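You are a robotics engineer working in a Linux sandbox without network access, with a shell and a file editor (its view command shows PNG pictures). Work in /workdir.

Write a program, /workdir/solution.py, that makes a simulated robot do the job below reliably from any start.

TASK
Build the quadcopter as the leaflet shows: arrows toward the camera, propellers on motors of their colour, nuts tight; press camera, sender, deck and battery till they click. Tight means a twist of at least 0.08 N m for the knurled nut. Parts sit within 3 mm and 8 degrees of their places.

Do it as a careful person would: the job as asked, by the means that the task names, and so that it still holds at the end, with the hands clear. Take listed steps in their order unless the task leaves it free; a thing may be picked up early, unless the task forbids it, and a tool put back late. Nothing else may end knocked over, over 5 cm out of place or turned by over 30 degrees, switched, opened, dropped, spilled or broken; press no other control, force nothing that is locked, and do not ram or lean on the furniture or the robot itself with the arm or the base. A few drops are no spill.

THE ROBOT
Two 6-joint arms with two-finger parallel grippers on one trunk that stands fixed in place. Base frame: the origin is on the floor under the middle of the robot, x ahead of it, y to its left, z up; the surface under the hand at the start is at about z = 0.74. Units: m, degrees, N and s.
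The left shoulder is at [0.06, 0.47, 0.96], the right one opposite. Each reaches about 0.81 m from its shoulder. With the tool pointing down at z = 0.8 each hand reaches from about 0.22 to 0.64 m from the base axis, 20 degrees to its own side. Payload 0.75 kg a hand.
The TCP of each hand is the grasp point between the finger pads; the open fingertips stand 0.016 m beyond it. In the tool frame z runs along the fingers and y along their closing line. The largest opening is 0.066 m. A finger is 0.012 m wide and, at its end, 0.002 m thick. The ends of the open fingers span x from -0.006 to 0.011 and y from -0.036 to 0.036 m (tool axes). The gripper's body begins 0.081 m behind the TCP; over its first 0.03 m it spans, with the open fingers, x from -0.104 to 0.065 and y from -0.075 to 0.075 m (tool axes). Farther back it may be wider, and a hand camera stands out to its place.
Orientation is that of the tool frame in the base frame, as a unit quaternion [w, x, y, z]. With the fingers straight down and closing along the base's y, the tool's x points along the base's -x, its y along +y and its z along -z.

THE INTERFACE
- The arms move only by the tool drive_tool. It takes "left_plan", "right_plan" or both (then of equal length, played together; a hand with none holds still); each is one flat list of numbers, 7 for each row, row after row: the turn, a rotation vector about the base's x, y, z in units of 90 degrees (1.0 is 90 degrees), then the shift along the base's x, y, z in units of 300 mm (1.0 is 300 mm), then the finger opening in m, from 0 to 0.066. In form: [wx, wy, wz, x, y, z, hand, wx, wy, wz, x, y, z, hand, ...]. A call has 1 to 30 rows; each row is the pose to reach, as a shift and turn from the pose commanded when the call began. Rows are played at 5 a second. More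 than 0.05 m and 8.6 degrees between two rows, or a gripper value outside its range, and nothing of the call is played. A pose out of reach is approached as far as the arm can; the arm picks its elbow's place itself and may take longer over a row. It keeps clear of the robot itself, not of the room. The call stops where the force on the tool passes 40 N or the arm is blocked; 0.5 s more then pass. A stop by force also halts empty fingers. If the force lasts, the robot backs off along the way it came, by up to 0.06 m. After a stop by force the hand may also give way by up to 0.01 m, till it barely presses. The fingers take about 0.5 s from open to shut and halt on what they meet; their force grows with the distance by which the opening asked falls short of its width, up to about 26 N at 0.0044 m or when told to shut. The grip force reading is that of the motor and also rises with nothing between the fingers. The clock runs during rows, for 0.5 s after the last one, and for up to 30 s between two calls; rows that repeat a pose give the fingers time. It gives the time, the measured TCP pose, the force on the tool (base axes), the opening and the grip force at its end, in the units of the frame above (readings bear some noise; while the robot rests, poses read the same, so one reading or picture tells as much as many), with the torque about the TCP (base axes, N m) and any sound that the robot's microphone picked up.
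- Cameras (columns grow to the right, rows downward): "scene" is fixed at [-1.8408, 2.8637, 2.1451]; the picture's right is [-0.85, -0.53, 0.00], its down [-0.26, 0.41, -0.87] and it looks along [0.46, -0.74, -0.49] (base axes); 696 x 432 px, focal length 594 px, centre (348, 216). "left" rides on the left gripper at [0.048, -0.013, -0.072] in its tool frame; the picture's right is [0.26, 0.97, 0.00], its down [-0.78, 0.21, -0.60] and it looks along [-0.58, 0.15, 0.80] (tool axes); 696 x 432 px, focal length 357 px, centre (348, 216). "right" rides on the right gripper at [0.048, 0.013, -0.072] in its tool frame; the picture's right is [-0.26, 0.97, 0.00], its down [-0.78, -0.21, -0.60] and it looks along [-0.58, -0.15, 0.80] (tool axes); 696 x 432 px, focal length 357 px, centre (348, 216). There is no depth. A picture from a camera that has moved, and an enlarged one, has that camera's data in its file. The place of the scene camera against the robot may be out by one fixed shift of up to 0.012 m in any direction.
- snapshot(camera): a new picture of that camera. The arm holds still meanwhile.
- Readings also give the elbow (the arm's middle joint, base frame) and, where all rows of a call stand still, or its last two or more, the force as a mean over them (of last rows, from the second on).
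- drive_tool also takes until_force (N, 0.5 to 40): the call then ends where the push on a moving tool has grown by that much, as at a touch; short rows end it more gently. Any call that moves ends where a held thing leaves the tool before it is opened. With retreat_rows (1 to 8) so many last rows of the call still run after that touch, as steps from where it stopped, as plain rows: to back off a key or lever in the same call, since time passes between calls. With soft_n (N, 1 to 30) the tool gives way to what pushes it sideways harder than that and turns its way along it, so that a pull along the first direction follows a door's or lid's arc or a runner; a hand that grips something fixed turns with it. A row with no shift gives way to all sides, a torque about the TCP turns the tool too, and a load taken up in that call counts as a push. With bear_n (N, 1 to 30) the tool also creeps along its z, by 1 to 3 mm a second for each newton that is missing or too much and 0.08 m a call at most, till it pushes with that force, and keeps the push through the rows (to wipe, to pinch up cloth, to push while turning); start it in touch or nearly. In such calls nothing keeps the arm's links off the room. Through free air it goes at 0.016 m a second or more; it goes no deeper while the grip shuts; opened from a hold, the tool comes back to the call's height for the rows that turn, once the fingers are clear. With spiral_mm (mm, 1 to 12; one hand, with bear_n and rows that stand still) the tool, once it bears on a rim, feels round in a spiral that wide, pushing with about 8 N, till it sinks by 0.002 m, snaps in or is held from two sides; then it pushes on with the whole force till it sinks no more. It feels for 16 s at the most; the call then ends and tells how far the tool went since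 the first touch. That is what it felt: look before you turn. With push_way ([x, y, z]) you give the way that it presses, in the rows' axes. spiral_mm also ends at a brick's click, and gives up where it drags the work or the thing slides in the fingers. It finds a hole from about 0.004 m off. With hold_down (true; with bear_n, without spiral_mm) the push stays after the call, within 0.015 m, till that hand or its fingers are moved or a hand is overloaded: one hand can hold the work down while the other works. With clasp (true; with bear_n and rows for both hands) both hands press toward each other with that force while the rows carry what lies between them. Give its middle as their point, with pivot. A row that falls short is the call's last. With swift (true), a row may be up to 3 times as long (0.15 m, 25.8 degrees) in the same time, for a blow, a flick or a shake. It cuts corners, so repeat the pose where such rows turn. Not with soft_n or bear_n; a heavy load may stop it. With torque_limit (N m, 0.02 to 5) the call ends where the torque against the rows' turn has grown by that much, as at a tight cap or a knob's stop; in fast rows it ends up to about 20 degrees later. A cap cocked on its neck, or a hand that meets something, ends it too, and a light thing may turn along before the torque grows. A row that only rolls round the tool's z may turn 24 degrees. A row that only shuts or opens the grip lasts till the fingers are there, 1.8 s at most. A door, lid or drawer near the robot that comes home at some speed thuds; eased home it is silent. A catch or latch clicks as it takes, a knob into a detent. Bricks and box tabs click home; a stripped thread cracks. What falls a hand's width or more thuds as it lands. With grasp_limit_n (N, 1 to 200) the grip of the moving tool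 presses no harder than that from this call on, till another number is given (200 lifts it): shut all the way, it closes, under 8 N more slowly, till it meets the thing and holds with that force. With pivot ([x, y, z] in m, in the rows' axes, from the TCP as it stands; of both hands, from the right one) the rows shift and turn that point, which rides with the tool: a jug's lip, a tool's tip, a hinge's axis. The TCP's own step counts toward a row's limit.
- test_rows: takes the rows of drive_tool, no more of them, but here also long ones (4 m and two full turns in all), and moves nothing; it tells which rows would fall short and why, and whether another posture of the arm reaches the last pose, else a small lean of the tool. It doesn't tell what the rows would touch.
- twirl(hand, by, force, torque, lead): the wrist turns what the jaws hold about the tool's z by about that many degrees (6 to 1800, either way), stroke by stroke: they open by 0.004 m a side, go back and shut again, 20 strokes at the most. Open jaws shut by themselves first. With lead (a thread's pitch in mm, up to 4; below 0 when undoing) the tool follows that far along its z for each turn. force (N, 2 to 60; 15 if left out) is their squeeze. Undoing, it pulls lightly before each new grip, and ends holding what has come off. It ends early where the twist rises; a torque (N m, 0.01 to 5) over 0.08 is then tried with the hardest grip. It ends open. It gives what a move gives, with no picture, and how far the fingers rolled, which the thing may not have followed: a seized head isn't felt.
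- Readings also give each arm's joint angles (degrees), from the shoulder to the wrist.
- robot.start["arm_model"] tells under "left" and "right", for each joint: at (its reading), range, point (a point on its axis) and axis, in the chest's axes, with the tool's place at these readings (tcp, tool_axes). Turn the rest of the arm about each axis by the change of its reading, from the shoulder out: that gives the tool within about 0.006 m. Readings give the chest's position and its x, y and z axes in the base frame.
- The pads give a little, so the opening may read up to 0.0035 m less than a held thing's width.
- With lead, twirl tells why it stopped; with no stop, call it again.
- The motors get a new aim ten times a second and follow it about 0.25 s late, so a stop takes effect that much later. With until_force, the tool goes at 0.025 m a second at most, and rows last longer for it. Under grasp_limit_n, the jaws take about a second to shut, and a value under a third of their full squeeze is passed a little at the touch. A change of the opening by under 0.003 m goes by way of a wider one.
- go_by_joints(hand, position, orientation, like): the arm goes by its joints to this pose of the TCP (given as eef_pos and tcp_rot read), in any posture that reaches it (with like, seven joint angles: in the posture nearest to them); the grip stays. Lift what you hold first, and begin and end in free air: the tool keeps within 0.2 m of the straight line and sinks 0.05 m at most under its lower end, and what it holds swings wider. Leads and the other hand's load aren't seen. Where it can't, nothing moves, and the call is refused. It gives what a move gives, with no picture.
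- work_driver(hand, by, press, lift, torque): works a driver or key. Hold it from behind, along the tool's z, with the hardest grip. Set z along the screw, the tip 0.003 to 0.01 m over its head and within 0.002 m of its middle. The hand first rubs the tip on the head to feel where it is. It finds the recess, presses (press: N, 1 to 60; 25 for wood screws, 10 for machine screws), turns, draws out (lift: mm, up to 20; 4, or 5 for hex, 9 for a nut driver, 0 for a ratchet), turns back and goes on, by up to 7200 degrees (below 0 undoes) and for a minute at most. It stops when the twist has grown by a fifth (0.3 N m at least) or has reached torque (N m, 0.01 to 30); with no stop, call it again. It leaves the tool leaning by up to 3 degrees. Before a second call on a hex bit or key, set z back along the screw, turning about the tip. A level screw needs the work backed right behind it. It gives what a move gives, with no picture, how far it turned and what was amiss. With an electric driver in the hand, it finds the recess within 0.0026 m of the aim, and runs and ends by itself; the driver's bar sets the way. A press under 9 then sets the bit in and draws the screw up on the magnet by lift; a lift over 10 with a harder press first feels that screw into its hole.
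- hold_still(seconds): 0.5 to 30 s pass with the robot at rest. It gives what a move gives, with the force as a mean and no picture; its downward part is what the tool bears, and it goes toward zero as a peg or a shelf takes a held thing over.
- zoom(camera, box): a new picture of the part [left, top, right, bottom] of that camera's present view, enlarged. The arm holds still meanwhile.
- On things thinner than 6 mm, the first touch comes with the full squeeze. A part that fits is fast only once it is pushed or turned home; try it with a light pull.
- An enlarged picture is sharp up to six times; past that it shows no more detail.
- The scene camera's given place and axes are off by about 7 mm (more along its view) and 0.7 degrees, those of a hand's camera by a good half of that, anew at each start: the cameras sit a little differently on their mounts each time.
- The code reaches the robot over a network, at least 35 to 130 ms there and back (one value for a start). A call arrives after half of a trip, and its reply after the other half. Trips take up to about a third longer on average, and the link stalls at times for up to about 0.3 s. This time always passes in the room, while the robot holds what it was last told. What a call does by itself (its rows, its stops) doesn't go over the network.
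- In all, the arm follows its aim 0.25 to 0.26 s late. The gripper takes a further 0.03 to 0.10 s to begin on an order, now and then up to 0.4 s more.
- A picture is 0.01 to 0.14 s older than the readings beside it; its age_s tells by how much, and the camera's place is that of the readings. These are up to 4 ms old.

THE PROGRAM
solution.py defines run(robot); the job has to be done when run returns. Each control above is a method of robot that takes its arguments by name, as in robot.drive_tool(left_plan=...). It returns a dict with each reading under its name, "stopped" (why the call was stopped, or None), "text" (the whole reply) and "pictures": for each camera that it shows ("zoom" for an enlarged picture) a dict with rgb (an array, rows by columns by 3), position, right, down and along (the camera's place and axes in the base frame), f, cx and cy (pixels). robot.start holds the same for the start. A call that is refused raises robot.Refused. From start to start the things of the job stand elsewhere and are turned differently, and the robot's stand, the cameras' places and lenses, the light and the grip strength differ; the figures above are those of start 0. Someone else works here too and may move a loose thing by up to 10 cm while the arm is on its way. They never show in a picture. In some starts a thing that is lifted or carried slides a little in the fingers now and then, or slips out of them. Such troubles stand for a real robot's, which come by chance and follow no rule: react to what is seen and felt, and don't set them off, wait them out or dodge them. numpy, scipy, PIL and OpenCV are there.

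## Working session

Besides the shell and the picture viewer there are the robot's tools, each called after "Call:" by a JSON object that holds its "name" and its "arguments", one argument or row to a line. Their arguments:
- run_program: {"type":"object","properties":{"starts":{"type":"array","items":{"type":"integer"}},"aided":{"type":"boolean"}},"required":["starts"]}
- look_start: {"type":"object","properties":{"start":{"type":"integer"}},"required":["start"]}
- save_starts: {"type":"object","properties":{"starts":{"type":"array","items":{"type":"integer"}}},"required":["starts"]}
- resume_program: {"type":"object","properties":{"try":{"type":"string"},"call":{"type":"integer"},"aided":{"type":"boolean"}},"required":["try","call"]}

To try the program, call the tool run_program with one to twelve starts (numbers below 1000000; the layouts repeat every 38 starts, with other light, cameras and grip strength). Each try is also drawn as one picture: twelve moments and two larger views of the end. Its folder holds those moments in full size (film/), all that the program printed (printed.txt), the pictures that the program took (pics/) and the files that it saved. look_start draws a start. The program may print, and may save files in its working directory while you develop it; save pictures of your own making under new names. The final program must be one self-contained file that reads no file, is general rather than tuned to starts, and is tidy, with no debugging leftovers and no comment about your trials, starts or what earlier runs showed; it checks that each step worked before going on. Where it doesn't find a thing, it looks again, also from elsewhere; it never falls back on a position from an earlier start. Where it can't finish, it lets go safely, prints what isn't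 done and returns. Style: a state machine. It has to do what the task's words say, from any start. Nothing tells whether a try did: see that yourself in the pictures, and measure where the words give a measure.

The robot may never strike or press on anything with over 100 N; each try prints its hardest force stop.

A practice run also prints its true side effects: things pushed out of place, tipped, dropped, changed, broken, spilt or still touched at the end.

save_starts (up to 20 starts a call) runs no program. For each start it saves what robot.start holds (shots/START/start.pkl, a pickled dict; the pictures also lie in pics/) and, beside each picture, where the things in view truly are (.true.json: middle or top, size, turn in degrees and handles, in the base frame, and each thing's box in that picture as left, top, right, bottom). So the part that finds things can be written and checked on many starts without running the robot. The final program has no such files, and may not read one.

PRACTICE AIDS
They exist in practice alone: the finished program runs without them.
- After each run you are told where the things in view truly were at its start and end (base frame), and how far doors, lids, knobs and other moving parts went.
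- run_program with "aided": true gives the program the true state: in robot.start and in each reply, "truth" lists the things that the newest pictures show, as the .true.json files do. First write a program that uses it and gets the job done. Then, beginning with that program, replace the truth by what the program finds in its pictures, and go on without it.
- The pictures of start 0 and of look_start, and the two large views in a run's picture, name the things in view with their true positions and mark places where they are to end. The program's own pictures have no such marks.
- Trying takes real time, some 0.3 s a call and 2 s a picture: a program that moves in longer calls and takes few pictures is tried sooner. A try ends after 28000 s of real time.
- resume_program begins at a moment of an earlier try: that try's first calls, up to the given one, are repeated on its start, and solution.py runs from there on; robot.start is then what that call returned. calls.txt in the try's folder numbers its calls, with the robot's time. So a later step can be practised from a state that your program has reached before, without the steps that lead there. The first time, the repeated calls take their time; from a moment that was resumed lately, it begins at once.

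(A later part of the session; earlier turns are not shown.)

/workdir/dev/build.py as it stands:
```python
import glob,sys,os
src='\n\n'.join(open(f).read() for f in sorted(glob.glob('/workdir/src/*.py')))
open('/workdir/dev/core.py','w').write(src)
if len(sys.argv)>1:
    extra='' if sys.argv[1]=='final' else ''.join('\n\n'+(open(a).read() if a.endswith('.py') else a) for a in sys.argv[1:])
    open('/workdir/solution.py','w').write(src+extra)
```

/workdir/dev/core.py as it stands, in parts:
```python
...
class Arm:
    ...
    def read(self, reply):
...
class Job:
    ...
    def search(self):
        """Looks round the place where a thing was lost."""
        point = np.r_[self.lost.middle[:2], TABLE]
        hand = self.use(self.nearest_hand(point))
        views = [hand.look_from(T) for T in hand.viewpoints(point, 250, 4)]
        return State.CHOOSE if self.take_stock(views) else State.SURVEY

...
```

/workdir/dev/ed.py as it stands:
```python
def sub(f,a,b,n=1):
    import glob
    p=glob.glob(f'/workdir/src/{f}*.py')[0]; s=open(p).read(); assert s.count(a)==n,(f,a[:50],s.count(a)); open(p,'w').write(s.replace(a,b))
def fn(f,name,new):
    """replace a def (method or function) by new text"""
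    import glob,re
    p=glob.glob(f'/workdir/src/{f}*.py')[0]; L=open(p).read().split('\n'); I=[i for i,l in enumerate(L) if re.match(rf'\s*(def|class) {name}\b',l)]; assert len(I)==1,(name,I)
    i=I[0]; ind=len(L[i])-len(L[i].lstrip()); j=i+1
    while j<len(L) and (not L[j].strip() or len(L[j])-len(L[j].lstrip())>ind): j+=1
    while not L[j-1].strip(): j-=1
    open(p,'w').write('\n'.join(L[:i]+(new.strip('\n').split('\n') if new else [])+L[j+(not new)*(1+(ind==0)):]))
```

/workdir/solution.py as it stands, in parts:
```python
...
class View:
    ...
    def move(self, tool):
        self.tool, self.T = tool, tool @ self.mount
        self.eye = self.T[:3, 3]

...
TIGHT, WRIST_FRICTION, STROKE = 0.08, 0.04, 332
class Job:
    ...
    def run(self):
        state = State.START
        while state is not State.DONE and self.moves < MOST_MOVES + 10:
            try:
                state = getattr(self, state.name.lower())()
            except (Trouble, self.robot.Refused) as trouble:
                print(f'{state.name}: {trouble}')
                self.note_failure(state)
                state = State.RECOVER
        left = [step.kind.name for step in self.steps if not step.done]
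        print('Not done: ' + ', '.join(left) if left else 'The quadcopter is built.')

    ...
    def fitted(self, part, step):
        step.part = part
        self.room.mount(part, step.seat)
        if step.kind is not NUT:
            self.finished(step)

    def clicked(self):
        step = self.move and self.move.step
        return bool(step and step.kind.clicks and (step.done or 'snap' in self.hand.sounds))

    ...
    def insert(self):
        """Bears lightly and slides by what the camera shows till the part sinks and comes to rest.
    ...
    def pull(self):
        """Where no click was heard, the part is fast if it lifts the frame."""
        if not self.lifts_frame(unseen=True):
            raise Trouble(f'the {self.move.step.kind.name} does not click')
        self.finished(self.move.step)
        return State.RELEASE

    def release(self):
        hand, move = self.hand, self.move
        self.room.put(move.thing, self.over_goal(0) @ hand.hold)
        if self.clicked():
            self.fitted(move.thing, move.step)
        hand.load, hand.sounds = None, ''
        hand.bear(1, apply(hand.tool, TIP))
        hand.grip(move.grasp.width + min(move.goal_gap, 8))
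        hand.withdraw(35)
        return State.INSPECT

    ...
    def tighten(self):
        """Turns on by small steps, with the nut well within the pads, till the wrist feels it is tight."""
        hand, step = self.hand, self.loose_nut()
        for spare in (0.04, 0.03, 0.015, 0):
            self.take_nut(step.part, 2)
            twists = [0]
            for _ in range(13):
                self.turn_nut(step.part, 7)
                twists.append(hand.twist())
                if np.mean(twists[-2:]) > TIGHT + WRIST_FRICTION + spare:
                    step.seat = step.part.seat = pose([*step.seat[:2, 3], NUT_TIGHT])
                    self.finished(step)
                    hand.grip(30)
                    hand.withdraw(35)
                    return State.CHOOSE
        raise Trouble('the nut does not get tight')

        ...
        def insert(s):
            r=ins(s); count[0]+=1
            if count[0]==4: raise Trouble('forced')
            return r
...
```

```bash
cd /workdir; cat src/h_room.py; sed -n 1,42p src/c_shapes.py; sed -n 160,311p src/c_shapes.py
```

```text
# ---------------------------------------------------------------------------- the table

MAP_CORNER, MAP_SIZE, COARSE = np.array([100.0, -760.0]), np.array([760, 1520]), 4
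TUB = 70  # the height of the tub, and of anything else that is not of the kit


def coarse_cells():
    cells = np.stack(np.meshgrid(*map(np.arange, MAP_SIZE // COARSE), indexing='ij'), -1)
    return np.dstack([MAP_CORNER + COARSE * (cells + 0.5), np.full(cells.shape[:2], TABLE)])


def table_survey(views, height=0):
    """For each cell so high over the table, the share of its views that show wood, and a step along x."""
    points = coarse_cells() + height * UP
    seen, wood, step = np.zeros((3, *points.shape[:2]), np.float32)
    for view in views:
        free = view.clear(points) & (unit(view.eye - points)[..., 2] > 0.5)
        here, nearer, farther = (view.at(view.project(points[free] + [x, 0, 0])[0])
                                 for x in (0, -3, 3))
        seen[free] += 1
        wood[free] += suits(WOOD, here)
        step[free] += suits(WOOD, farther) * ramp(
            np.linalg.norm(np.float32(farther) - nearer, axis=1), 8, 25)
    return np.where(seen, wood / seen.clip(1), 0.5), step / seen.clip(1)


def find_trays(views, wood_share):
    """The poses of the left and the right tray, as rectangles of grey within wood."""
    cells = COARSE * np.stack(np.meshgrid(*[np.arange(-54, 55)] * 2, indexing='ij'), -1)
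    best, best_yaw = np.zeros((2, *wood_share.shape))
    for yaw in np.arange(-180, 0, 2.0):
        beyond = (np.abs(cells @ rz(yaw)[:2, :2]) - TRAY).max(-1)
        border = np.float32(np.sign(beyond) * (np.abs(beyond) < 20))
        score = cv2.filter2D(wood_share - 0.5, -1, border / np.abs(border).sum(),
                             borderType=cv2.BORDER_CONSTANT)
        best_yaw[score > best] = yaw
        best = np.maximum(best, score)
    trays, cov = [], spread(0.05, 3, 6, 0.3)
    for _ in HANDS:
        i, j = np.unravel_index(best.argmax(), best.shape)
        best[:, max(0, j - 60):j + 60] = 0
        T = pose([*MAP_CORNER + COARSE * np.array([i + 0.5, j + 0.5]), TABLE], rz(best_yaw[i, j]))
        near = sorted(views, key=lambda view: -view.inside(
            view.project(apply(T, RIM.corners))[0]).mean())
        trays.append(refine(TRAY_OUTLINE, T, near[:4], T, cov).T)
    return sorted(trays, key=lambda T: -T[1, 3])


def likeliest_place(frame, views):
    """Where the colours of the motors say that the frame has got to, turned by 75 degrees at most."""
    cells = coarse_cells() + MOTOR_TOP * UP
    seen = [(view.clear(cells), view.at(view.project(cells)[0])) for view in views]
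    shares = {colour: np.sqrt(ring_mean(sum(free * suits(colour, rgb) for free, rgb in seen)
                                        / (0.5 + sum(free for free, _ in seen)), 0, 3.5).clip(0))
              for colour in (BLUE, GREEN)}
    best = 0, frame.T
    for yaw in yaw_of(frame.T) + np.arange(-75, 76, 3):
        score = sum(np.roll(shares[colour], np.rint(-rz(yaw)[:2, :2] @ motor / COARSE).astype(int), (0, 1))
                    for motor, colour in zip(MOTORS, motor_colours(frame.kind)))
        if score.max() > best[0]:
            best = score.max(), pose(cells.reshape(-1, 3)[score.argmax()], rz(yaw))
    return on_table(best[1])


def find_table_edge(step_share, trays):
    """The table's near edge as x at y = 0 and its slope. It is at least as near as the trays."""
    limit = min(apply(T, RIM.corners)[:, 0].min() for T in trays)
    y = np.arange(-500, 500, COARSE)
    best = 0.35, limit, 0.0
    for x, slope in itertools.product(np.arange(limit - 150, limit, 2), np.arange(-0.1, 0.1, 0.005)):
        i, j = ((np.c_[x + slope * y, y] - MAP_CORNER) // COARSE).astype(int).clip(0).T
        best = max(best, (step_share[i, j].mean(), x, slope))
    return best[1:]


class Thing:
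    """A part, the frame or a tray, where it was last seen. A mounted part rides on the frame."""

    def __init__(self, shape, T, kind=None):
        self.shape, self.T, self.kind, self.seat = shape, T, kind, None

    @property
    def middle(self):
        return apply(self.T, self.shape.middle)

    def distance(self, point):
        if norm(point - self.middle) > self.shape.radius + 20:
            return np.inf
        return self.shape.distance(apply(inv(self.T), [point]))[0]


class Heights:
    """A map of how high things stand above the table, one cell to a millimetre."""

    def __init__(self, ground, things=()):
        self.cells, self.grown = ground.copy(), {}
        for thing in things:
            for solid in thing.shape.solids:
                corners = apply(thing.T, solid.corners)
                outline = np.int32(corners[:, :2] - MAP_CORNER).clip(0, MAP_SIZE - 1)
                (x0, y0), (x1, y1) = outline.min(0), outline.max(0) + 1
                patch = np.zeros((x1 - x0, y1 - y0), np.uint8)
                cv2.fillConvexPoly(patch, cv2.convexHull(np.int32(outline[:, ::-1] - [y0, x0])),
                                   float(corners[:, 2].max() - TABLE))
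                self.cells[x0:x1, y0:y1] = np.maximum(self.cells[x0:x1, y0:y1], patch)

    def under(self, points, margin=0):
        """The z of the highest thing within a margin round each point."""
        if margin not in self.grown:
            disc = cv2.getStructuringElement(cv2.MORPH_ELLIPSE, (2 * margin + 1,) * 2)
            self.grown[margin] = cv2.dilate(self.cells, disc)
        return TABLE + on_map(self.grown[margin], points)

    def clearance(self, points, margin):
        return (points[..., 2] - self.under(points, margin)).min(-1)


def on_map(cells, points):
    index = (points[..., :2] - MAP_CORNER).astype(np.int32).clip(0, MAP_SIZE - 1)
    return cells[index[..., 0], index[..., 1]]


class Room:
    """The table and what stands on it. Until it is surveyed, it is taken to be crowded."""

    def __init__(self):
        self.frame, self.trays, self.parts, self.edge = None, [], [], (0, 0)
        x = coarse_cells()[..., 0]
        self.set_ground(np.maximum(75, 1.6 * (x - 570)), x < 0)

    def set_ground(self, heights, bare):
        """Takes the coarse maps of things that aren't of the kit, and of the bare table."""
        x, y, _ = coarse_cells().transpose(2, 0, 1)
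        robot = np.maximum(98 * (x < 200), 255 * (np.hypot(x - 60, np.abs(y) - 470) < 100))
        self.ground, self.bare = (
            np.uint8(cells).repeat(COARSE, 0).repeat(COARSE, 1)
            for cells in (np.maximum(heights, robot).clip(0, 255), bare))

    def survey(self, views):
        """Maps the trays, the table's edge and other things: the wide one is the leaning leaflet."""
        wood, step = table_survey(views)
        left, right = find_trays(views, wood)
        self.trays = [Thing(RIM, left), Thing(RIM, right), Thing(ELECTRONICS_RESTS, left)]
        cells = coarse_cells()
        self.edge = find_table_edge(step, (left, right))
        table = self.from_edge(cells) > 0
        kit = Heights(0 * self.ground, self.trays + [self.frame]).under(cells, 4) > TABLE
        others = morph(morph(np.uint8((wood < 0.4) & table & ~kit), cv2.MORPH_CLOSE, 2),
                       cv2.MORPH_OPEN, 17)
        count, labels, boxes, _ = cv2.connectedComponentsWithStats(others)
        heights, overhung = np.zeros(wood.shape), table_survey(views, TUB)[0] < 0.04
        for label in range(1, count):
            region = morph(np.uint8(labels == label), cv2.MORPH_DILATE, 5) & (wood < 0.4) & ~kit
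            if boxes[label, cv2.CC_STAT_WIDTH] * COARSE > 360:
                heights += 1.5 * COARSE * np.maximum.accumulate(region, axis=0).cumsum(0)
            else:
                heights += (TUB + 6) * (region | morph(region, cv2.MORPH_DILATE, 13) & overhung)
        self.set_ground(heights, table & (heights == 0) & (np.abs(cells[..., 1]) < 600))

    def from_edge(self, points):
        return points[..., 0] - self.edge[0] - self.edge[1] * points[..., 1]

    def things(self):
        return self.trays + self.parts + [self.frame] * (self.frame is not None)

    def assembly(self):
        return [self.frame] + [part for part in self.parts if part.seat is not None]

    def blades(self):
        return [part for part in self.assembly() if part.kind in PROPELLERS.values()]

    def loose(self, kind=None):
        return [part for part in self.parts if part.seat is None and kind in (None, part.kind)]

    def with_riders(self, thing):
        return self.assembly() if thing is self.frame else [thing]

    def points_of(self, thing):
        """Points on a thing and on what rides on it, in its own axes."""
        return np.concatenate([apply(inv(thing.T) @ rider.T, rider.shape.points)
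                               for rider in self.with_riders(thing)])

    def put(self, thing, T):
        thing.T = T
        for rider in self.with_riders(thing)[1:]:
            rider.T = T @ rider.seat

    def mount(self, part, seat):
        """Lets a part ride on the frame. The deck hides so much of it that the two are seen as one."""
        part.seat, part.T = seat, self.frame.T @ seat
        if part.kind is DECK:
            self.frame.shape = Shape(self.frame.shape.solids + deck_solids(seat[2, 3]))

    def around(self, thing):
        """The shapes and poses of what may hide a thing."""
        return [(other.shape, other.T) for other in self.things()
                if other is not thing and (other.kind is not DECK or other.seat is None)
                and norm(other.middle - thing.middle) < other.shape.radius + thing.shape.radius + 30]

    def floor(self, points):
        """The z of the table or of a tray's floor under each point."""
        inside = [(np.abs(apply(inv(tray.T), points)[..., :2]) < TRAY).all(-1) for tray in self.trays]
        return TABLE + 4.0 * np.any(inside, axis=0)

    def expected(self, thing, reach, view):
        """The pose at which to look for a thing and its covariance. Low things stand on the floor.
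        The more the tool leans, the less well its pose is known."""
        doubt = 2.5 * ramp(180 - tilt_of(view.tool), 20, 50)
        if thing is self.frame:
            return on_table(thing.T), spread(0.3, 0.5 + reach / 3, reach, 0.8)
        lift = apply(thing.T, thing.shape.corners)[:, 2].min() - self.floor(thing.middle)
        lean = 5 if thing.kind.slant(thing.T) > 6 else thing.kind.lean
        if lift < 3.5 and lean < 1:
            return raised(thing.T, -0.3 - lift), spread(0.4 + doubt / 2, 8, 10, 0.25 + doubt)
        return thing.T, spread(lean + 0.3 + doubt / 2, 8, 10, 2 + doubt / 2)

    def see_trays(self, view):
        """Corrects the places of the trays, which slide easily."""
        for tray in self.trays[:2]:
            fit = refine(TRAY_OUTLINE, tray.T, [view], tray.T, spread(0.02, 0.5, 2, 0.1),
                         self.around(tray), rounds=((12, 6, 2), (3, 1.2, 0.8)))
            if fit.quality > 0.4 and fit.support > 60:
                tray.T = on_table(fit.T)
        self.trays[2].T = self.trays[0].T

    def heights(self, without=()):
        return Heights(self.ground, [thing for thing in self.things() if thing not in without])

    def missing(self, kind):
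        return KIT[kind] - sum(part.kind is kind for part in self.parts)

    def strangers(self, views):
        """Points over the free floor where all views show edges, likeliest first."""
        cells = coarse_cells().reshape(-1, 3)
        cells[:, 2] = self.floor(cells) + 10
        cells = cells[(self.heights().under(cells, 6) < cells[:, 2] - 5) & (on_map(self.bare, cells) > 0)]
        seen, busy = np.zeros((2, len(cells)))
        for view in views:
            free = view.clear(cells) & (unit(view.eye - cells)[:, 2] > 0.6)
            edges = cv2.blur(np.float32(morph(view.rgb, cv2.MORPH_GRADIENT, 3).max(2) > 24), (23, 23))
            columns, rows = view.project(cells[free])[0].astype(int).T
            seen[free] += 1
            busy[free] += np.log(0.03 + edges[rows, columns])
        busy = np.exp((busy - 1) / (seen + 0.3)) * (seen > 1)
        while busy.max() > 0.44:
            point = cells[busy.argmax()]
            busy[np.linalg.norm(cells - point, axis=1) < 20] = 0
            yield point

    def find_parts(self, views):
        """Adds the parts of the kit that these views show and that aren't known yet."""
        for kind in filter(self.missing, KIT):
            found, heights, tries = {}, self.heights(), 20
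            sources = (marks(kind, views, self.things()), True), (self.strangers(views), False)
            for point, marked in ((point, marked) for points, marked in sources for point in points):
                sure = [thing for thing, fit in found.items() if fit.quality > kind.quality + 0.15]
                if len(sure) >= self.missing(kind) or not tries:
                    break
                known = self.parts + [self.frame] + sure
                if not on_map(self.bare, point) or any(t.distance(point) < 3 for t in known):
                    continue
                fit, tries = fit_part(kind, point, marked, views), tries - 1
                thing, corners = Thing(kind.shape, fit.T, kind), apply(fit.T, kind.shape.corners)
                rests = TABLE - 10 < corners[:, 2].min() < heights.under(corners, 8).max() + 17
                same = [t for t in found if norm((t.middle - thing.middle)[:2]) < 9.5]
                if (fit.quality > kind.quality and fit.support > 25 and rests
                        and all(found[t].merit < fit.merit for t in same)
                        and all(t.distance(thing.middle) > 0.5 for t in known)):
                    found = {**{t: found[t] for t in found if t not in same}, thing: fit}
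            for thing in sorted(found, key=lambda t: -found[t].merit)[:self.missing(kind)]:
                sunk = self.floor(thing.middle) - apply(thing.T, kind.shape.corners)[:, 2].min()
                thing.T = raised(thing.T, max(sunk, 0))
                self.parts.append(thing)
# ---------------------------------------------------------------------------- the gripper

OPEN = 66.0
TIP = np.array([3.5, 0.0, 16.0])


def finger_solids(width, grow=0.0, length=48.0, traced=False):
    """The tapered ends of the two fingers and their roots, in the tool frame."""
    def section(back, grow, bulge=0.0):
        return [[x, width / 2 + y, TIP[2] - back + (grow if back == 0 else 0)]
                for x, bevel in ((-1.5 - 0.355 * back - grow, 0), (8.5 + 0.204 * back + bulge + grow, bulge / 9))
                for y in (0.098 * back + bevel - grow, min(1.55 + 0.435 * back, 25.5) + grow)]

    end = np.array(section(0, grow) + section(length, grow))
    root = np.array(section(47, 0) + section(56, 0, 6) + section(62, 0, 8) + section(68, 0, 8) + section(80, 0))
    return [Hull(corners * [1, side, 1], DARK, traced and corners is end)
            for corners in (end, root) for side in (-1, 1)]


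def rectangle(x0, x1, y0, y1, z, spacing, filled=False):
    xs, ys = (np.linspace(a, b, 2 + int(abs(b - a) / spacing)) for a, b in ((x0, x1), (y0, y1)))
    return [(x, y, z) for x in xs for y in ys if filled or x in xs[[0, -1]] or y in ys[[0, -1]]]


@functools.lru_cache(None)
def gripper_points(shut, opened):
    """Points round the fingertips and the fingers as they move between two openings, and round the body."""
    def fingers(backs, spacing):
        return np.array([point for back in backs for side in (-1, 1) for point in rectangle(
            -1.5 - 0.355 * back, 8.5 + 0.204 * back + 10 * (back > 47),
            side * (shut / 2 + 0.098 * back), side * (opened / 2 + min(1.55 + 0.435 * back, 25.5)),
            TIP[2] - back, spacing)])

    rail = [(-32, 20, 77, -72), (-34, 23, 77, -85), (-36, 26, 77, -98)]
    camera = [(30, 60, 24, -70), (40, 68, 24, -82)]
    block = [(-104, -60, 26, -95), (-109, -60, 26, -110), (-114, -60, 26, -125), (-90, -60, 26, -140),
             (-50, 45, 45, -160), (-55, 55, 55, -220)]
    body = [point for part in (rail, camera, block) for level, (x0, x1, y, z) in enumerate(part)
            for point in rectangle(x0, x1, -y, y, z, 14, level == 0)]
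    return fingers((0, 4, 9, 15), 3.5), fingers((22, 30, 40, 52, 66, 80), 9), np.array(body)


                           *[box(70, y, 10, 10, 4, 11, GREY) for y in (-95, -25, 45)],
                           *[rod(x, y, 2, 4, 14, GREY) for x in (-90, -46) for y in (-100, -50)]])


Grasp = namedtuple('Grasp', 'T width cost')


def grasp_pose(yaw, pitch, height, aside=0.0):
    """The tool's pose on a part, leaning about the line along which it closes."""
    R = rz(yaw) @ ry(180 - pitch)
    lean = R[:, 2] * [1, 1, 0]
    return pose((height + 3 * norm(lean)) * UP + 1.2 * lean + aside * rz(yaw)[:, 0] - R @ TIP, R)


class Kind:
    """What there is to know about one kind of part.

    mark: the colour that gives it away, where that is, and the size range of its patch.
    holds: (yaw of the tool, width, fingertip heights with the best first).
    asides: how far off its middle it may be held, away from the hand's camera, and at what cost.
    entry: how far above its seat it meets the first pin or wall.
    slides: from how far above its seat it slides home by itself or is pressed home.
    period: the turn after which it looks the same; reversible: so it does upside down.
    twins: the turns after which it only has the same outline.
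    rests: the ways it can lie besides upright; lean: how far from level it tends to lie.
    ends: the ways to set it down so that it can be stood up next, or topples upright.
    quality: the least share of its edges that must show for it to count as found.
    end_on: the pitches of the tool at which its camera sees too little of the part's length.
    """

    def __init__(self, name, solids, mark, holds, entry=0, slides=2.0, period=360, reversible=False,
                 twins=(), rests=(), ends=(), lean=0.5, clicks=False, quality=0.2, asides=((0, 0),),
                 end_on=()):
        self.name, self.shape, self.holds = name, Shape(solids), holds
        self.colour, self.mark, self.sizes = mark[0], np.array(mark[1], float), mark[2:]
        self.entry, self.slides, self.period, self.twins = entry, slides, period, twins
        self.rests, self.ends = [np.eye(3), *rests], ends
        self.lean, self.clicks, self.quality = lean, clicks, quality
        self.height = self.shape.corners[:, 2].max()
        flips = [pose(), pose(self.height * UP, rx(180))][:1 + reversible]
        self.symmetries = np.array([pose(R=rz(yaw)) @ flip for flip in flips
                                    for yaw in range(0, 360, period or 15)])
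        steepest = 90 if any(abs(R[2, 2]) < 0.5 for R in rests) else 45
        self.grasps = [Grasp(grasp_pose(yaw + flip, pitch, height, off), width,
                             1.5 * rank + cost + 4 * (pitch in end_on))
                       for yaw, width, heights in holds for rank, height in enumerate(heights)
                       for flip in (0, 180)[:1 + (period == 360)]
                       for pitch in range(-steepest, steepest + 1, 5) for off, cost in asides]

    def rest(self, T):
        """The way of lying that is nearest to a pose."""
        return max(self.rests, key=lambda R: ((T @ self.symmetries)[:, 2, :3] @ R[2]).max())

    def slant(self, T):
        """The angle between a pose and the nearest way of lying."""
        return np.degrees(np.arccos(min(((T @ self.symmetries)[:, 2, :3] @ self.rest(T)[2]).max(), 1)))

    def turns(self, rest, step):
        """The different-looking ways to turn it on the table as it lies."""
        full = (self.period or 1) if abs(rest[2, 2]) > 0.9 else 360
        return [rz(yaw) @ rest for yaw in range(0, full, step)]

    def tugs(self, T):
        """Crooked or far-off grasps across parallel sides that only serve to drag it, however it lies."""
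        holds, middle = [], apply(T, self.shape.middles[0]) - 2 * UP
        across = np.arange(-40.0, 41)
        for yaw in range(0, 180, 10):
            if self in FRAMES:
                holds += [(apply(T, [x, y, 19]), yaw, 27.8, 0) for x, y in MOTORS]
                continue
            for off in self.shape.radius * np.array([-0.4, 0, 0.4]):
                lines = np.array([(off + x, y, 0) for x in (-5, 5) for y in across]) @ rz(yaw).T
                inside = self.shape.distance(apply(inv(T), middle + lines)).reshape(2, -1) < 0.6
                if inside.any(1).all():
                    ends = np.array([across[line][[0, -1]] for line in inside])
                    skew = ends[1] - ends[0]
                    if np.ptp(skew) < 2 and np.abs(skew).max() < 7 and np.ptp(ends) < OPEN - 13:
                        holds.append((middle + rz(yaw) @ [off, ends.mean(), 0], yaw, np.ptp(ends),
                                      np.abs(skew).sum() + 2 * abs(np.sign(off))))
        return [Grasp(inv(T) @ pose(point) @ grasp_pose(yaw + flip, pitch, 0), width, cost)
                for point, yaw, width, cost in holds for flip in (0, 180) for pitch in range(-55, 56, 5)]

    def turnovers(self, rest):
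        """Grasps on its body, as it lies in one way, that serve to turn it on to an end."""
        body, grasps = self.shape.solids[0].corners, []
        for end, way, angle, depth in itertools.product(self.ends, (-1, 1), range(0, 53, 3), (1.5, 3)):
            axis = unit(np.cross(rest[2], end[2]).round(6))
            along = -turn(angle * axis) @ rest[2]
            R = np.c_[way * np.cross(axis, along), way * axis, along]
            if 0 < np.ptp(body @ axis) < OPEN - 13:
                grasps.append(Grasp(pose(body.mean(0) + depth * along - R @ TIP, R),
                                    round(np.ptp(body @ axis), 1), 3 - depth))
        return grasps


FRAMES = [Kind('frame', frame_solids(colours), (ORANGE, (0, -64, 15), 12, 45), [(90, 47.8, (5,))],
               quality=0.33) for colours in (MOTOR_COLOURS, MOTOR_COLOURS[::-1])]
QUARTERS = rz(90), rz(180), rz(270)
TOPPLING = rx(79), rx(-79), ry(79), ry(-79)
POWER_BOARD = Kind('power board', power_board_solids(), (RED, (0, 0, 4), 30, 62),
                   [(90, 43.9, (-0.3,)), (0, 41.9, (-0.3,))], 21, 5.5, twins=QUARTERS,
                   rests=(rx(180),), ends=TOPPLING)
SPACER = Kind('spacer', spacer_solids(), (ORANGE, (0, 0, 3), 30, 60), [(0, 38, (1.5,))], 15.4, 5.5,
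              period=90)
FLIGHT_BOARD = Kind('flight board', flight_board_solids(), (BLUE, (0, 0, 3), 25, 56),
                    [(90, 37.9, (-0.3,)), (0, 37.9, (-0.3,))], 10.4, 5.5, twins=QUARTERS,
                    rests=(rx(180),), ends=TOPPLING, quality=0.16)
CAMERA = Kind('camera', camera_solids(), (WHITE, (0, 0, 10), 3, 24), [(90, 18.9, (12, 15.5))], 7.8,
              rests=(rx(-90), ry(90), ry(-90), ry(180)), ends=(rx(-90),), clicks=True, quality=0.33,
              asides=((0, 0), (-3, 1), (3, 1)))
SENDER = Kind('sender', sender_solids(), (RED, (0, 0, 40), 7, 24),
              [(90, 24, (8, 11)), (0, 13.8, (8, 11))], 4.9, period=180, rests=(rx(90), ry(90)),
              clicks=True, quality=0.33, asides=((0, 0), (-3, 1), (3, 1)))
STANDOFF = Kind('standoff', standoff_solids(), (PURPLE, (0, 0, 14), 7, 60),
                [(0, 9.6, (18, 22))], 35, 8, period=0, reversible=True, rests=(rx(90),),
                end_on=range(-45, -9))
DECK = Kind('deck', deck_solids(), (ORANGE, (0, 0, 8), 65, 105), [(90, 41.8, (6, 8.5))], 7,
            period=180, rests=(rx(180),), ends=TOPPLING[:1], lean=5, clicks=True,
            asides=((-20, 0), (0, 5), (22, 5)))
PROPELLERS = {colour: Kind(name + ' propeller', propeller_solids(colour),
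                           (colour, (0, 0, 4), 105, 145), [(0, 13.7, (3,))], 17, 10, period=180)
              for name, colour in (('blue', BLUE), ('green', GREEN))}
NUT = Kind('nut', nut_solids(), (HOLE, (0, 0, 12), 1.5, 10), [(0, 16.6, (4, 7.5))], 4, period=0,
           rests=(rx(90), rx(180)), ends=(rx(90),), quality=0.42)
BATTERY = Kind('battery', battery_solids(), (YELLOW, (0, 0, 15), 36, 115), [(90, 34.4, (16, 21))],
               9, period=180, rests=(rx(90), ry(90), ry(180)), ends=(rx(90),), lean=2, clicks=True,
               twins=(ry(180),), asides=((-12, 0), (0, 3), (10, 3)))
KIT = {BATTERY: 1, DECK: 1, POWER_BOARD: 1, SPACER: 1, FLIGHT_BOARD: 1, PROPELLERS[BLUE]: 2,
       PROPELLERS[GREEN]: 2, SENDER: 1, STANDOFF: 4, NUT: 4, CAMERA: 1}
BLADE_HOLDS = [Grasp(grasp_pose(yaw, pitch, -2, -48), 13, 0) for yaw in (0, 180) for pitch in range(-40, 41, 5)]
NUT_LOOSE, NUT_TIGHT, THREAD = 43.0, 38.0, 0.8


class Step:
    """One part's place on the frame, the part that sits there, and whether it is fast."""

    def __init__(self, kind, x, y, z):
        self.kind, self.seat, self.part, self.done = kind, pose([x, y, z]), None, False


def motor_colours(frame):
    return MOTOR_COLOURS if frame is FRAMES[0] else MOTOR_COLOURS[::-1]


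def leaflet(frame):
    """The steps in the leaflet's order."""
    colours = motor_colours(frame)
    return [Step(POWER_BOARD, 0, 0, PLATE), Step(SPACER, 0, 0, 16.6), Step(FLIGHT_BOARD, 0, 0, 21.6),
            Step(CAMERA, 0, -64, PLATE), Step(SENDER, 0, 64, PLATE),
            *[Step(STANDOFF, x, y, PLATE) for x, y in DECK_PINS], Step(DECK, 0, 0, 39),
            *[Step(PROPELLERS[colour], x, y, MOTOR_TOP) for (x, y), colour in zip(MOTORS, colours)],
            *[Step(NUT, x, y, NUT_LOOSE) for x, y in MOTORS], Step(BATTERY, 0, 0, 42)]
```

```bash
cd /workdir; cat src/i_plan.py; cd dev; python build.py; cat > unused.py <<'EOF'
import ast,re,collections
s=open('/workdir/dev/core.py').read(); t=ast.parse(s)
loads=collections.Counter(); stores=collections.Counter()
for n in ast.walk(t):
    if isinstance(n,ast.Name): (loads if isinstance(n.ctx,ast.Load) else stores)[n.id]+=1
    elif isinstance(n,ast.Attribute): (loads if isinstance(n.ctx,ast.Load) else stores)[n.attr]+=1
    elif isinstance(n,(ast.FunctionDef,ast.ClassDef)): stores[n.name]+=1
    elif isinstance(n,ast.alias): stores[n.asname or n.name]+=1
print('never read:',[k for k in stores if not loads[k] and k.upper() not in re.search(r"State = .*?\)",s,re.S).group(0)])
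for f in ast.walk(t):
    if isinstance(f,ast.FunctionDef):
        L={n.id for n in ast.walk(f) if isinstance(n,ast.Name) and isinstance(n.ctx,ast.Load)}
        S={n.id for n in ast.walk(f) if isinstance(n,ast.Name) and isinstance(n.ctx,ast.Store)}|{a.arg for a in f.args.args}
        u=S-L-{'_','self'}
        if u: print(f.name,u)
print('longest',max(map(len,s.split('\n'))),sum(len(l)>110 for l in s.split('\n')),'lines',s.count('\n'))
EOF
python unused.py | head -20
```

```text
# ---------------------------------------------------------------------------- planning

REGRASP, FRAME_MOVE, EASY_REACH, SWING = 4.0, 8.0, 572.0, 30.0
FINGER_ROOM = ((13, 3, 0.0), (8, 1, 1.5), (5, 0, 5.0), (3, 0, 9.0))

Move = namedtuple('Move', 'cost thing hand grasp start start_gap goal goal_gap index dragged step',
                  defaults=(False, None))


class Planner:
    """Chooses the next pick and place.

    A leaning tool, tight room, each regrasp and a tool pose that has failed before add cost.
    """

    def __init__(self, room, hands):
        self.room, self.hands, self.failures = room, hands, []

    @staticmethod
    def finger_room(tools, width, heights):
        """For each tool pose, the cost of the room round it and how far the fingers may open."""
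        cost, gap = np.full(len(tools), np.inf), np.zeros(len(tools))
        for extra, margin, price in FINGER_ROOM:
            tips, fingers, body = gripper_points(width + 2 * margin + 2, width + extra)
            for which in np.array_split(np.flatnonzero(np.isinf(cost)), 1 + len(tools) // 500):
                for points, aside, over in ((tips, 0, -1.8), (fingers, 2, margin), (body, 7, margin)):
                    which = which[heights.clearance(apply_all(tools[which], points), margin + aside) > over]
                cost[which], gap[which] = price, extra
        return cost, gap

    def ways(self, symmetries, grasps, poses, heights, care=1.0):
        """Cost, finger gap and best symmetry of each grasp, for each pose of a part and each hand."""
        tools = poses[:, None, None] @ symmetries[:, None] @ np.array([g.T for g in grasps])
        widths = np.broadcast_to([g.width for g in grasps], tools.shape[:3])
        tilt, roll = np.degrees(np.arccos(np.clip([-tools[..., 2, 2], tools[..., 2, 1]], -1, 1)))
        level = (tilt < 63) & (np.abs(roll - 90) < 40)
        cost, gap = np.full((2, *tilt.shape), np.inf), np.zeros(tilt.shape)
        for own, hand in zip(cost, self.hands):
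            q = hand.joints_for(tools[level])
            strain = 0.002 * np.abs(q[:, 5]) + 3 * ramp(q[:, 2], 46, 24) ** 2 + ramp(np.abs(q[:, 5]), 155, 169)
            reached = hand.reaches(tools[level]) & hand.reaches(raised(tools[level], 50))
            own[level] = np.where(reached, strain, np.inf)
        for width in {g.width for g in grasps}:
            which = np.isfinite(cost).any(0) & (widths == width)
            price, gap[which] = self.finger_room(tools[which], width, heights)
            cost[:, which] += price
        cost += care * (tilt / 20) ** 2 + ((roll - 90) / 15) ** 2 + [g.cost / 2 for g in grasps]
        for T in self.failures:
            cost += 6 * (np.linalg.norm((tools - T) * [30, 30, 30, 1], axis=(3, 4)) < 25)
        best = cost.argmin(2)
        gap = gap[np.arange(len(poses))[:, None], best, np.arange(len(grasps))]
        return np.array([cost.min(2), gap, best]).transpose(0, 2, 1, 3)

    def ease(self, kind, poses, heights):
        """The cost of the best grasp on a part, for each of some poses."""
        return self.ways(kind.symmetries, kind.grasps, poses, heights)[0].min((1, 2), initial=np.inf)

    def spots(self, part, heights, rests=()):
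        """Free places to set a part down, upright or as it lies: between the hands and near it."""
        kind, side = part.kind, np.sign(part.T[1, 3])
        grid = np.array([(x, y, 0.0) for x in range(250, 600, 14) for y in range(-448, 449, 14)])
        grid[:, 2] = self.room.floor(grid)
        between = np.max([np.linalg.norm(grid - SHOULDER[hand], axis=1) for hand in HANDS], 0)
        near = np.linalg.norm(grid - [380, 250 * side, TABLE], axis=1)
        rests = rests or [R for R in kind.rests if R[2, 2] > 0.9 or R is kind.rest(part.T)]
        poses = []
        for R in [R for rest in rests for R in kind.turns(rest, 30)]:
            middle = R @ kind.shape.middle * [1, 1, 0] + (kind.shape.corners @ R[2]).min() * UP
            points = kind.shape.points @ R.T - middle
            if 0.1 < R[2, 2] < 0.5:
                points = points - points[:, 2:] * R[:, 2]
            points = grid[:, None] + points
            free = (heights.under(points, 10) <= grid[:, 2:]).all(1)
            free &= on_map(self.room.bare, points - [15, 0, 0]).all(1)
            for distance, count in ((between, 6), (near, 3)):
                left = free.copy()
                for _ in range(count):
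                    if left.any():
                        point = grid[left][distance[left].argmin()]
                        left &= np.linalg.norm(grid - point, axis=1) > 30
                        poses.append(pose(point - middle, R))
        return np.array(poses).reshape(-1, 4, 4)

    def transfer(self, thing, goals, heights, extra=0.0, care=1.0, grasps=()):
        """The first move of the cheapest way to bring a thing to one of the goals, or None."""
        symmetries = thing.kind.symmetries
        holder = [hand for hand in self.hands if hand.load is thing]
        grasps = (grasps or thing.kind.grasps) + [
            Grasp(inv(raised(hand.hold, 2.5)), hand.held_width, 0) for hand in holder]
        start = self.ways(symmetries, grasps, thing.T[None], heights)[:, 0]
        for hand in holder:
            start[0] = np.inf
            start[:, self.hands.index(hand), -1] = 0
        if np.isinf(start[0]).all():
            return None
        ends, extra = self.ways(symmetries, grasps, goals, heights, care), extra + np.zeros(len(goals))
        if (start[0] + ends[0]).min(initial=np.inf) > REGRASP + 1 and thing is not self.room.frame:
            spots = self.spots(thing, heights)
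            stops = self.ways(symmetries, grasps, spots, heights)
            onward = (ends[0] + extra[:, None, None]).min(0, initial=np.inf)
            for _ in range(2):
                rest = (stops[0] + onward).min((1, 2)) + REGRASP
                onward = np.minimum(onward, (stops[0] + rest[:, None, None]).min(0, initial=np.inf))
            goals, ends, extra = np.r_[goals, spots], np.hstack([ends, stops]), np.r_[extra, rest]
        total = start[0] + ends[0] + extra[:, None, None]
        if not np.isfinite(total).any():
            return None
        index, hand, grasp = np.unravel_index(total.argmin(), total.shape)
        (_, start_gap, first), (_, goal_gap, last) = start[:, hand, grasp], ends[:, index, hand, grasp]
        first, last = symmetries[[int(first), int(last)]]
        return Move(total.min(), thing, self.hands[hand], grasps[grasp]._replace(T=last @ grasps[grasp].T),
                    thing.T @ first @ inv(last), start_gap, goals[index], goal_gap, index)

    def mounting(self, steps, without=()):
        """The cheapest move toward one of some steps of the same kind, or None.
        A part in a hand comes first, then one that has been left at a seat."""
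        room, kind = self.room, steps[0].kind
        steps = [step for step in steps if kind is not NUT or any(
            hand.reaches(raised(room.frame.T @ step.seat @ grasp_pose(yaw, 0, 4), 15), 42)
            for hand in self.hands for yaw in (0, 180))]
        goals = np.array([room.frame.T @ step.seat for step in steps]).reshape(-1, 4, 4)
        takes = {part: np.array([Thing(kind.shape, goal).distance(part.middle) < 4.5 for goal in goals])
                 for part in room.loose() if part not in without}
        parts = [part for part in takes if part.kind is kind and steps]
        parts = ([hand.load for hand in self.hands if hand.load in parts]
                 or [part for part in parts if takes[part].any()] or parts)
        moves = [self.transfer(part, goals, room.heights([part, *without]),
                               np.where(sum(takes.values()) > takes[part], np.inf, 0), care=3) for part in parts]
        move = min(filter(None, moves), key=lambda move: move.cost, default=None)
        return move._replace(step=steps[move.index]) if move and move.index < len(steps) else move

    def straightening(self, blade):
        """A move that swings a mounted propeller back toward its place, or None."""
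        room, angle = self.room, np.clip(-yaw_of(blade.seat), -SWING, SWING)
        lane = np.array([blade.T @ pose(R=rz(angle * part)) for part in (0, 0.5, 1)])
        cost, gap, _ = self.ways(np.eye(4)[None], BLADE_HOLDS, lane, room.heights([blade]))
        total = cost.sum(0)
        hand, hold = np.unravel_index(total.argmin(), total.shape)
        move = Move(total.min(), blade, self.hands[hand], BLADE_HOLDS[hold], blade.T,
                    gap[0, hand, hold], lane[2], gap[2, hand, hold], 0, True)
        return move if np.isfinite(move.cost) else None

    def clearing(self, part, keep_free=()):
        """A move that takes a loose part to a free spot where it can be picked up again, or None."""
        others = [thing for thing in self.room.things() if thing is not part]
        later = Heights(self.room.ground, others + list(keep_free))
        spots = self.spots(part, later)
        distance = np.linalg.norm(spots[:, :2, 3] - part.T[:2, 3], axis=1)
        extra = distance / 100 + 9 * (distance < 50) * bool(keep_free)
        return self.transfer(part, spots, self.room.heights([part]),
                             extra + self.ease(part.kind, spots, later).clip(0, 20))

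    def righting(self, part):
        """A move toward turning a part that lies upside down or on its side on to an end, or None."""
        kind, heights, rest = part.kind, self.room.heights([part]), part.kind.rest(part.T)
        if not kind.ends or any(rest[2] @ R[2] > 0.9 for R in (np.eye(3), *kind.ends)):
            return None
        return self.transfer(part, self.spots(part, heights, kind.ends), heights,
                             grasps=kind.turnovers(rest))

    def sparing(self, steps):
        """A move that takes away a loose part that the propellers would shut in, or None."""
        room = self.room
        blades = [Thing(step.kind.shape, room.frame.T @ step.seat) for step in steps
                  if {step.kind, steps[0].kind} <= set(PROPELLERS.values())]
        for part in room.loose():
            if any(norm(blade.middle - part.middle) < 110 + part.shape.radius for blade in blades):
                now = room.heights([part])
                costs = [self.ease(part.kind, part.T[None], h)[0] for h in (now, Heights(now.cells, blades))]
                move = costs[1] > costs[0] + REGRASP and self.clearing(part, blades)
                if move:
                    return move
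        return None

    def unblocking(self, steps):
        """A move that takes away the neighbour that is in the way of the next step, or None."""
        for part in self.room.loose(steps[0].kind):
            for other in self.room.loose():
                gap = min(norm(other.middle - near.middle) - near.shape.radius for near in (part, self.room.frame))
                if other is not part and gap < 60 + other.shape.radius and self.mounting(steps, [other]):
                    move = self.clearing(other, [part])
                    if move:
                        return move
        return None

    def effort(self, places, steps):
        """A rough cost of the coming steps and of the table's near edge, for each place of the frame."""
        edge = self.room.from_edge(apply_all(places, FEET)).min(1)
        total = 4 * ramp(edge, 45, 15) + 12 * (edge < 12)
        for order, step in enumerate(steps):
            costs, reaches = [], []
            for hand in HANDS:
                out = ((places @ step.seat)[:, :3, 3] - SHOULDER[hand]) * [1, 1, 0]
                reaches.append(np.linalg.norm(out, axis=1) - EASY_REACH)
                along = [np.abs((unit(out) * (places[:, :3, :3] @ rz(yaw)[:, 0])).sum(1))
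                         for hold in step.kind.holds
                         for yaw in range(hold[0], hold[0] + 180, step.kind.period or 15)]
                sine = reaches[-1] / (215 * np.max(along, 0) + 1)
                far = [norm((part.middle - SHOULDER[hand])[:2]) > 640
                       for part in self.room.loose(step.kind)] or [0]
                costs.append(2 * (np.degrees(np.arcsin(sine.clip(0, 1))) / 20) ** 2
                             + 5 * np.mean(far) + 0.3 * ramp(reaches[-1], -40, 0))
            unturnable = 12 * (step.kind is NUT) * (np.min(reaches, 0) > 0)
            total += 0.9 ** order * np.minimum(np.min(costs, 0) + unturnable, 14)
        return total

    def frame_places(self):
        """The places where the frame could stand if no loose part were in the way."""
        room, frame = self.room, self.room.frame
        points = room.points_of(frame)
        points = points[np.abs(points[:, :2]).max(1) > 75][::2]
        fixed, places = Heights(room.ground, room.trays), []
        grid = np.array([pose([x, y, TABLE]) for x in range(300, 561, 10) for y in range(-300, 301, 12)])
        for yaw in range(0, 360, 10):
            row = grid @ pose(R=rz(yaw))
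            row = row[on_map(room.bare, apply_all(row, FEET) - [24, 0, 0]).all(1)]
            places.append(row[fixed.clearance(apply_all(row, points), 9) > -1])
        return np.concatenate(places)

    def blocking(self, thing, places):
        """Which loose parts are in the way of a thing, for each of some places."""
        shadow = Heights(0 * self.room.ground, self.room.with_riders(thing))
        back, loose = thing.T @ np.linalg.inv(places), self.room.loose()
        blocked = np.zeros((len(places), len(loose)), bool)
        for column, part in zip(blocked.T, loose):
            if part is not thing:
                column[:] = shadow.under(apply_all(back @ part.T, part.shape.points), 12).max(1) > TABLE
        return blocked

    def making_room(self, move, places):
        """The move itself if these places are free for its thing, else one that clears them."""
        thing = move.thing
        parts = itertools.compress(self.room.loose(), self.blocking(thing, places).any(0))
        ghosts = [Thing(rider.shape, shifted(place @ inv(thing.T) @ rider.T, [7 * i, 7 * j, 0]))
                  for place in places for rider in self.room.with_riders(thing) for i, j in CORNERS]
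        moves = [self.clearing(part, ghosts) for part in parts] + [move]
        return moves[0] if all(moves) else None

    def relocating(self, steps, ready, needed):
        """A move toward a place of the frame that is better, or one that works at all, or None."""
        room, frame, here = self.room, self.room.frame, self.room.frame.T
        places = self.frame_places()
        blocked = self.blocking(frame, places)
        in_hand = any(hand.load is frame for hand in self.hands)
        extra = (self.effort(places, steps) + (1000 if in_hand else 5) * blocked.sum(1)
                 + np.linalg.norm((places - here) @ np.diag([40, 0, 0, 1]), axis=(1, 2)) / 200)
        limit = np.inf if needed else self.effort(here[None], steps)[0] - FRAME_MOVE
        for _ in range(6):
            best = np.argsort(extra)[:400]
            best = best[extra[best] < limit]
            move = self.transfer(frame, places[best], room.heights(room.assembly()), extra[best])
            if not move or move.cost > limit:
                return self.dragging(frame) if len(best) and not move and not in_hand else None
            place = places[best[move.index]]
            in_the_way = list(itertools.compress(room.loose(), blocked[best[move.index]]))
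            room.put(frame, place)
            works = (not ready or any(part.kind is ready[0].kind for part in in_the_way)
                     or self.mounting(ready, in_the_way))
            room.put(frame, here)
            move = works and self.making_room(move, place[None])
            if move:
                return move
            extra[np.linalg.norm((places - place) @ [100, 0, 0, 1], axis=1) < 35] = np.inf
        return None

    def dragging(self, thing):
        """A move that slides a thing that no hand can lift toward the robot, and tips it if it
        stands on edge, or None."""
        room, kind, fixed = self.room, thing.kind, self.room.trays
        heights, plain = room.heights(room.with_riders(thing)), np.eye(4)[None]
        if np.isfinite(self.ease(kind, thing.T[None], heights)[0]):
            return None
        fixed = Heights(room.ground, fixed if thing is room.frame else fixed + room.assembly())
        tip = np.r_[38 * unit(np.cross(thing.T[:3, 2], UP)), 0, 0, 0] * (kind.slant(thing.T) > 40)
        lanes = [np.array([nudged(thing.T, part * (tip + np.r_[0, 0, 0, length * rz(angle)[:, 0]]))
                           for part in (0.3, 0.6, 1)])
                 for angle in range(105, 256, 15) for length in (25, 45, 70)]
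        lanes = [lane for lane in lanes
                 if fixed.clearance(apply_all(lane, room.points_of(thing)), 3).min() > -3 - 3 * tip.any()]
        tugs = kind.tugs(thing.T)
        costs = self.ways(plain, tugs, thing.T[None], heights)[0, 0].min(0)
        tugs, moves = [tugs[i] for i in np.argsort(costs)[:60]], []
        for index, lane in enumerate(lanes):
            cost, gap, _ = self.ways(plain, tugs, np.r_[thing.T[None], lane], heights)
            total = (cost[0] + cost[1:].max(0) + 5 * self.blocking(thing, lane).any(0).sum()
                     + min(self.ease(kind, lane[2:], fixed)[0], 20 - norm(lane[2] - thing.T) / 20))
            hand, tug = np.unravel_index(total.argmin(), total.shape)
            if np.isfinite(total.min()):
                moves.append(Move(total.min(), thing, self.hands[hand], tugs[tug], thing.T,
                                  gap[0, hand, tug], lane[2], gap[3, hand, tug], index, True))
        move = min(moves, key=lambda move: move.cost, default=None)
        return move and self.making_room(move, lanes[move.index])

    def dropping(self, load):
        """A move that frees the hand, or None."""
        return self.relocating([], [], True) if load is self.room.frame else self.clearing(load)

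    def plan(self, steps):
        """The next move for the steps that are still to do, or None."""
        kind = steps[0].kind
        ready = [step for step in steps if step.kind is kind and not step.part]
        for hand in self.hands:
            if hand.load is self.room.frame:
                return self.relocating(steps, [], True)
            if hand.load:
                worth_trying = hand.load.kind is kind and hand.tries < 2
                return worth_trying and self.mounting(ready) or self.clearing(hand.load)

        def for_any_part(way):
            return next(filter(None, map(way, self.room.loose(kind))), None)

        return (self.relocating(steps, ready, False) or self.sparing(steps) or self.mounting(ready)
                or for_any_part(self.righting) or self.unblocking(ready) or for_any_part(self.dragging)
                or self.relocating(steps, ready, True))
never read: []
edges {'eye'}
longest 116 17 lines 2716
```

```bash
cd /workdir; ls runs/031_start190 | grep -v state | head; sed -n '1,3p;1400,1404p' runs/031_start190/calls.txt | cut -c1-250; ls runs/031_start190/film | head -20; ls runs/031_start190/pics | tail -5; du -sh runs; df -h . | tail -1
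```

```text
calls.txt
film
film.png
fits.pkl
img
log.pkl
out.txt
pics
printed.txt
solution.py
1 2.0 s drive_tool
2 2.8 s go_by_joints
3 6.0 s drive_tool
1400 1592.7 s drive_tool
1401 1593.5 s drive_tool
1402 1594.3 s drive_tool
1403 1595.1 s drive_tool
1404 1596.1 s drive_tool
00_0s.png
01_51s.png
02_86s.png
03_161s.png
04_260s.png
05_411s.png
06_570s.png
07_783s.png
08_965s.png
09_1194s.png
10_1401s.png
11_1661s.png
993_right.png
995_right.json
995_right.png
998_right.json
998_right.png
19G	runs
/dev/vda        252G   21G   61G  26% /
```

```bash
cd /workdir/dev; cat > /tmp/e4.py <<'EOF'
import sys; sys.path.insert(0,'/workdir/dev')
from ed import *
sub('k_job',"except (Trouble, self.robot.Refused) as trouble:","except (Trouble, ValueError, self.robot.Refused) as trouble:")
sub('k_job',"""                if np.mean(twists[-2:]) > TIGHT + WRIST_FRICTION + spare:
""","""                twist = np.mean(twists[-2:]) - WRIST_FRICTION
                if twist > TIGHT + spare:
                    print(f'A nut is tight at {twist:.2f} N m.')
""")
sub('k_job',"""        if self.clicked():
            self.fitted(move.thing, move.step)
""","""        if self.clicked():
            print(f'The {move.thing.kind.name}', 'holds against a pull.' if move.step.done else 'has clicked.')
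            self.fitted(move.thing, move.step)
""")
EOF
python /tmp/e4.py; python build.py final; python unused.py; grep -n "#" ../solution.py | grep -v "# -----" | head; grep -n -i "start [0-9]\|run [0-9]\|debug\|trial\|open(" ../solution.py | head; cp -r ../src ../old/src_032; cp ../solution.py ../old/solution_032.py
```

```text
never read: []
edges {'eye'}
longest 116 18 lines 2719
1098:TOP_ONLY = {WHITE: 0.9, YELLOW: 0.5}  # how far a colour shows on a part's top face alone
1386:TUB = 70  # the height of the tub, and of anything else that is not of the kit
2115:    # ---- helpers
2161:    # ---- looking closely
2293:    # ---- looking around
2383:    # ---- picking up
2463:    # ---- fitting
2597:    # ---- screwing
2658:    # ---- ending
```

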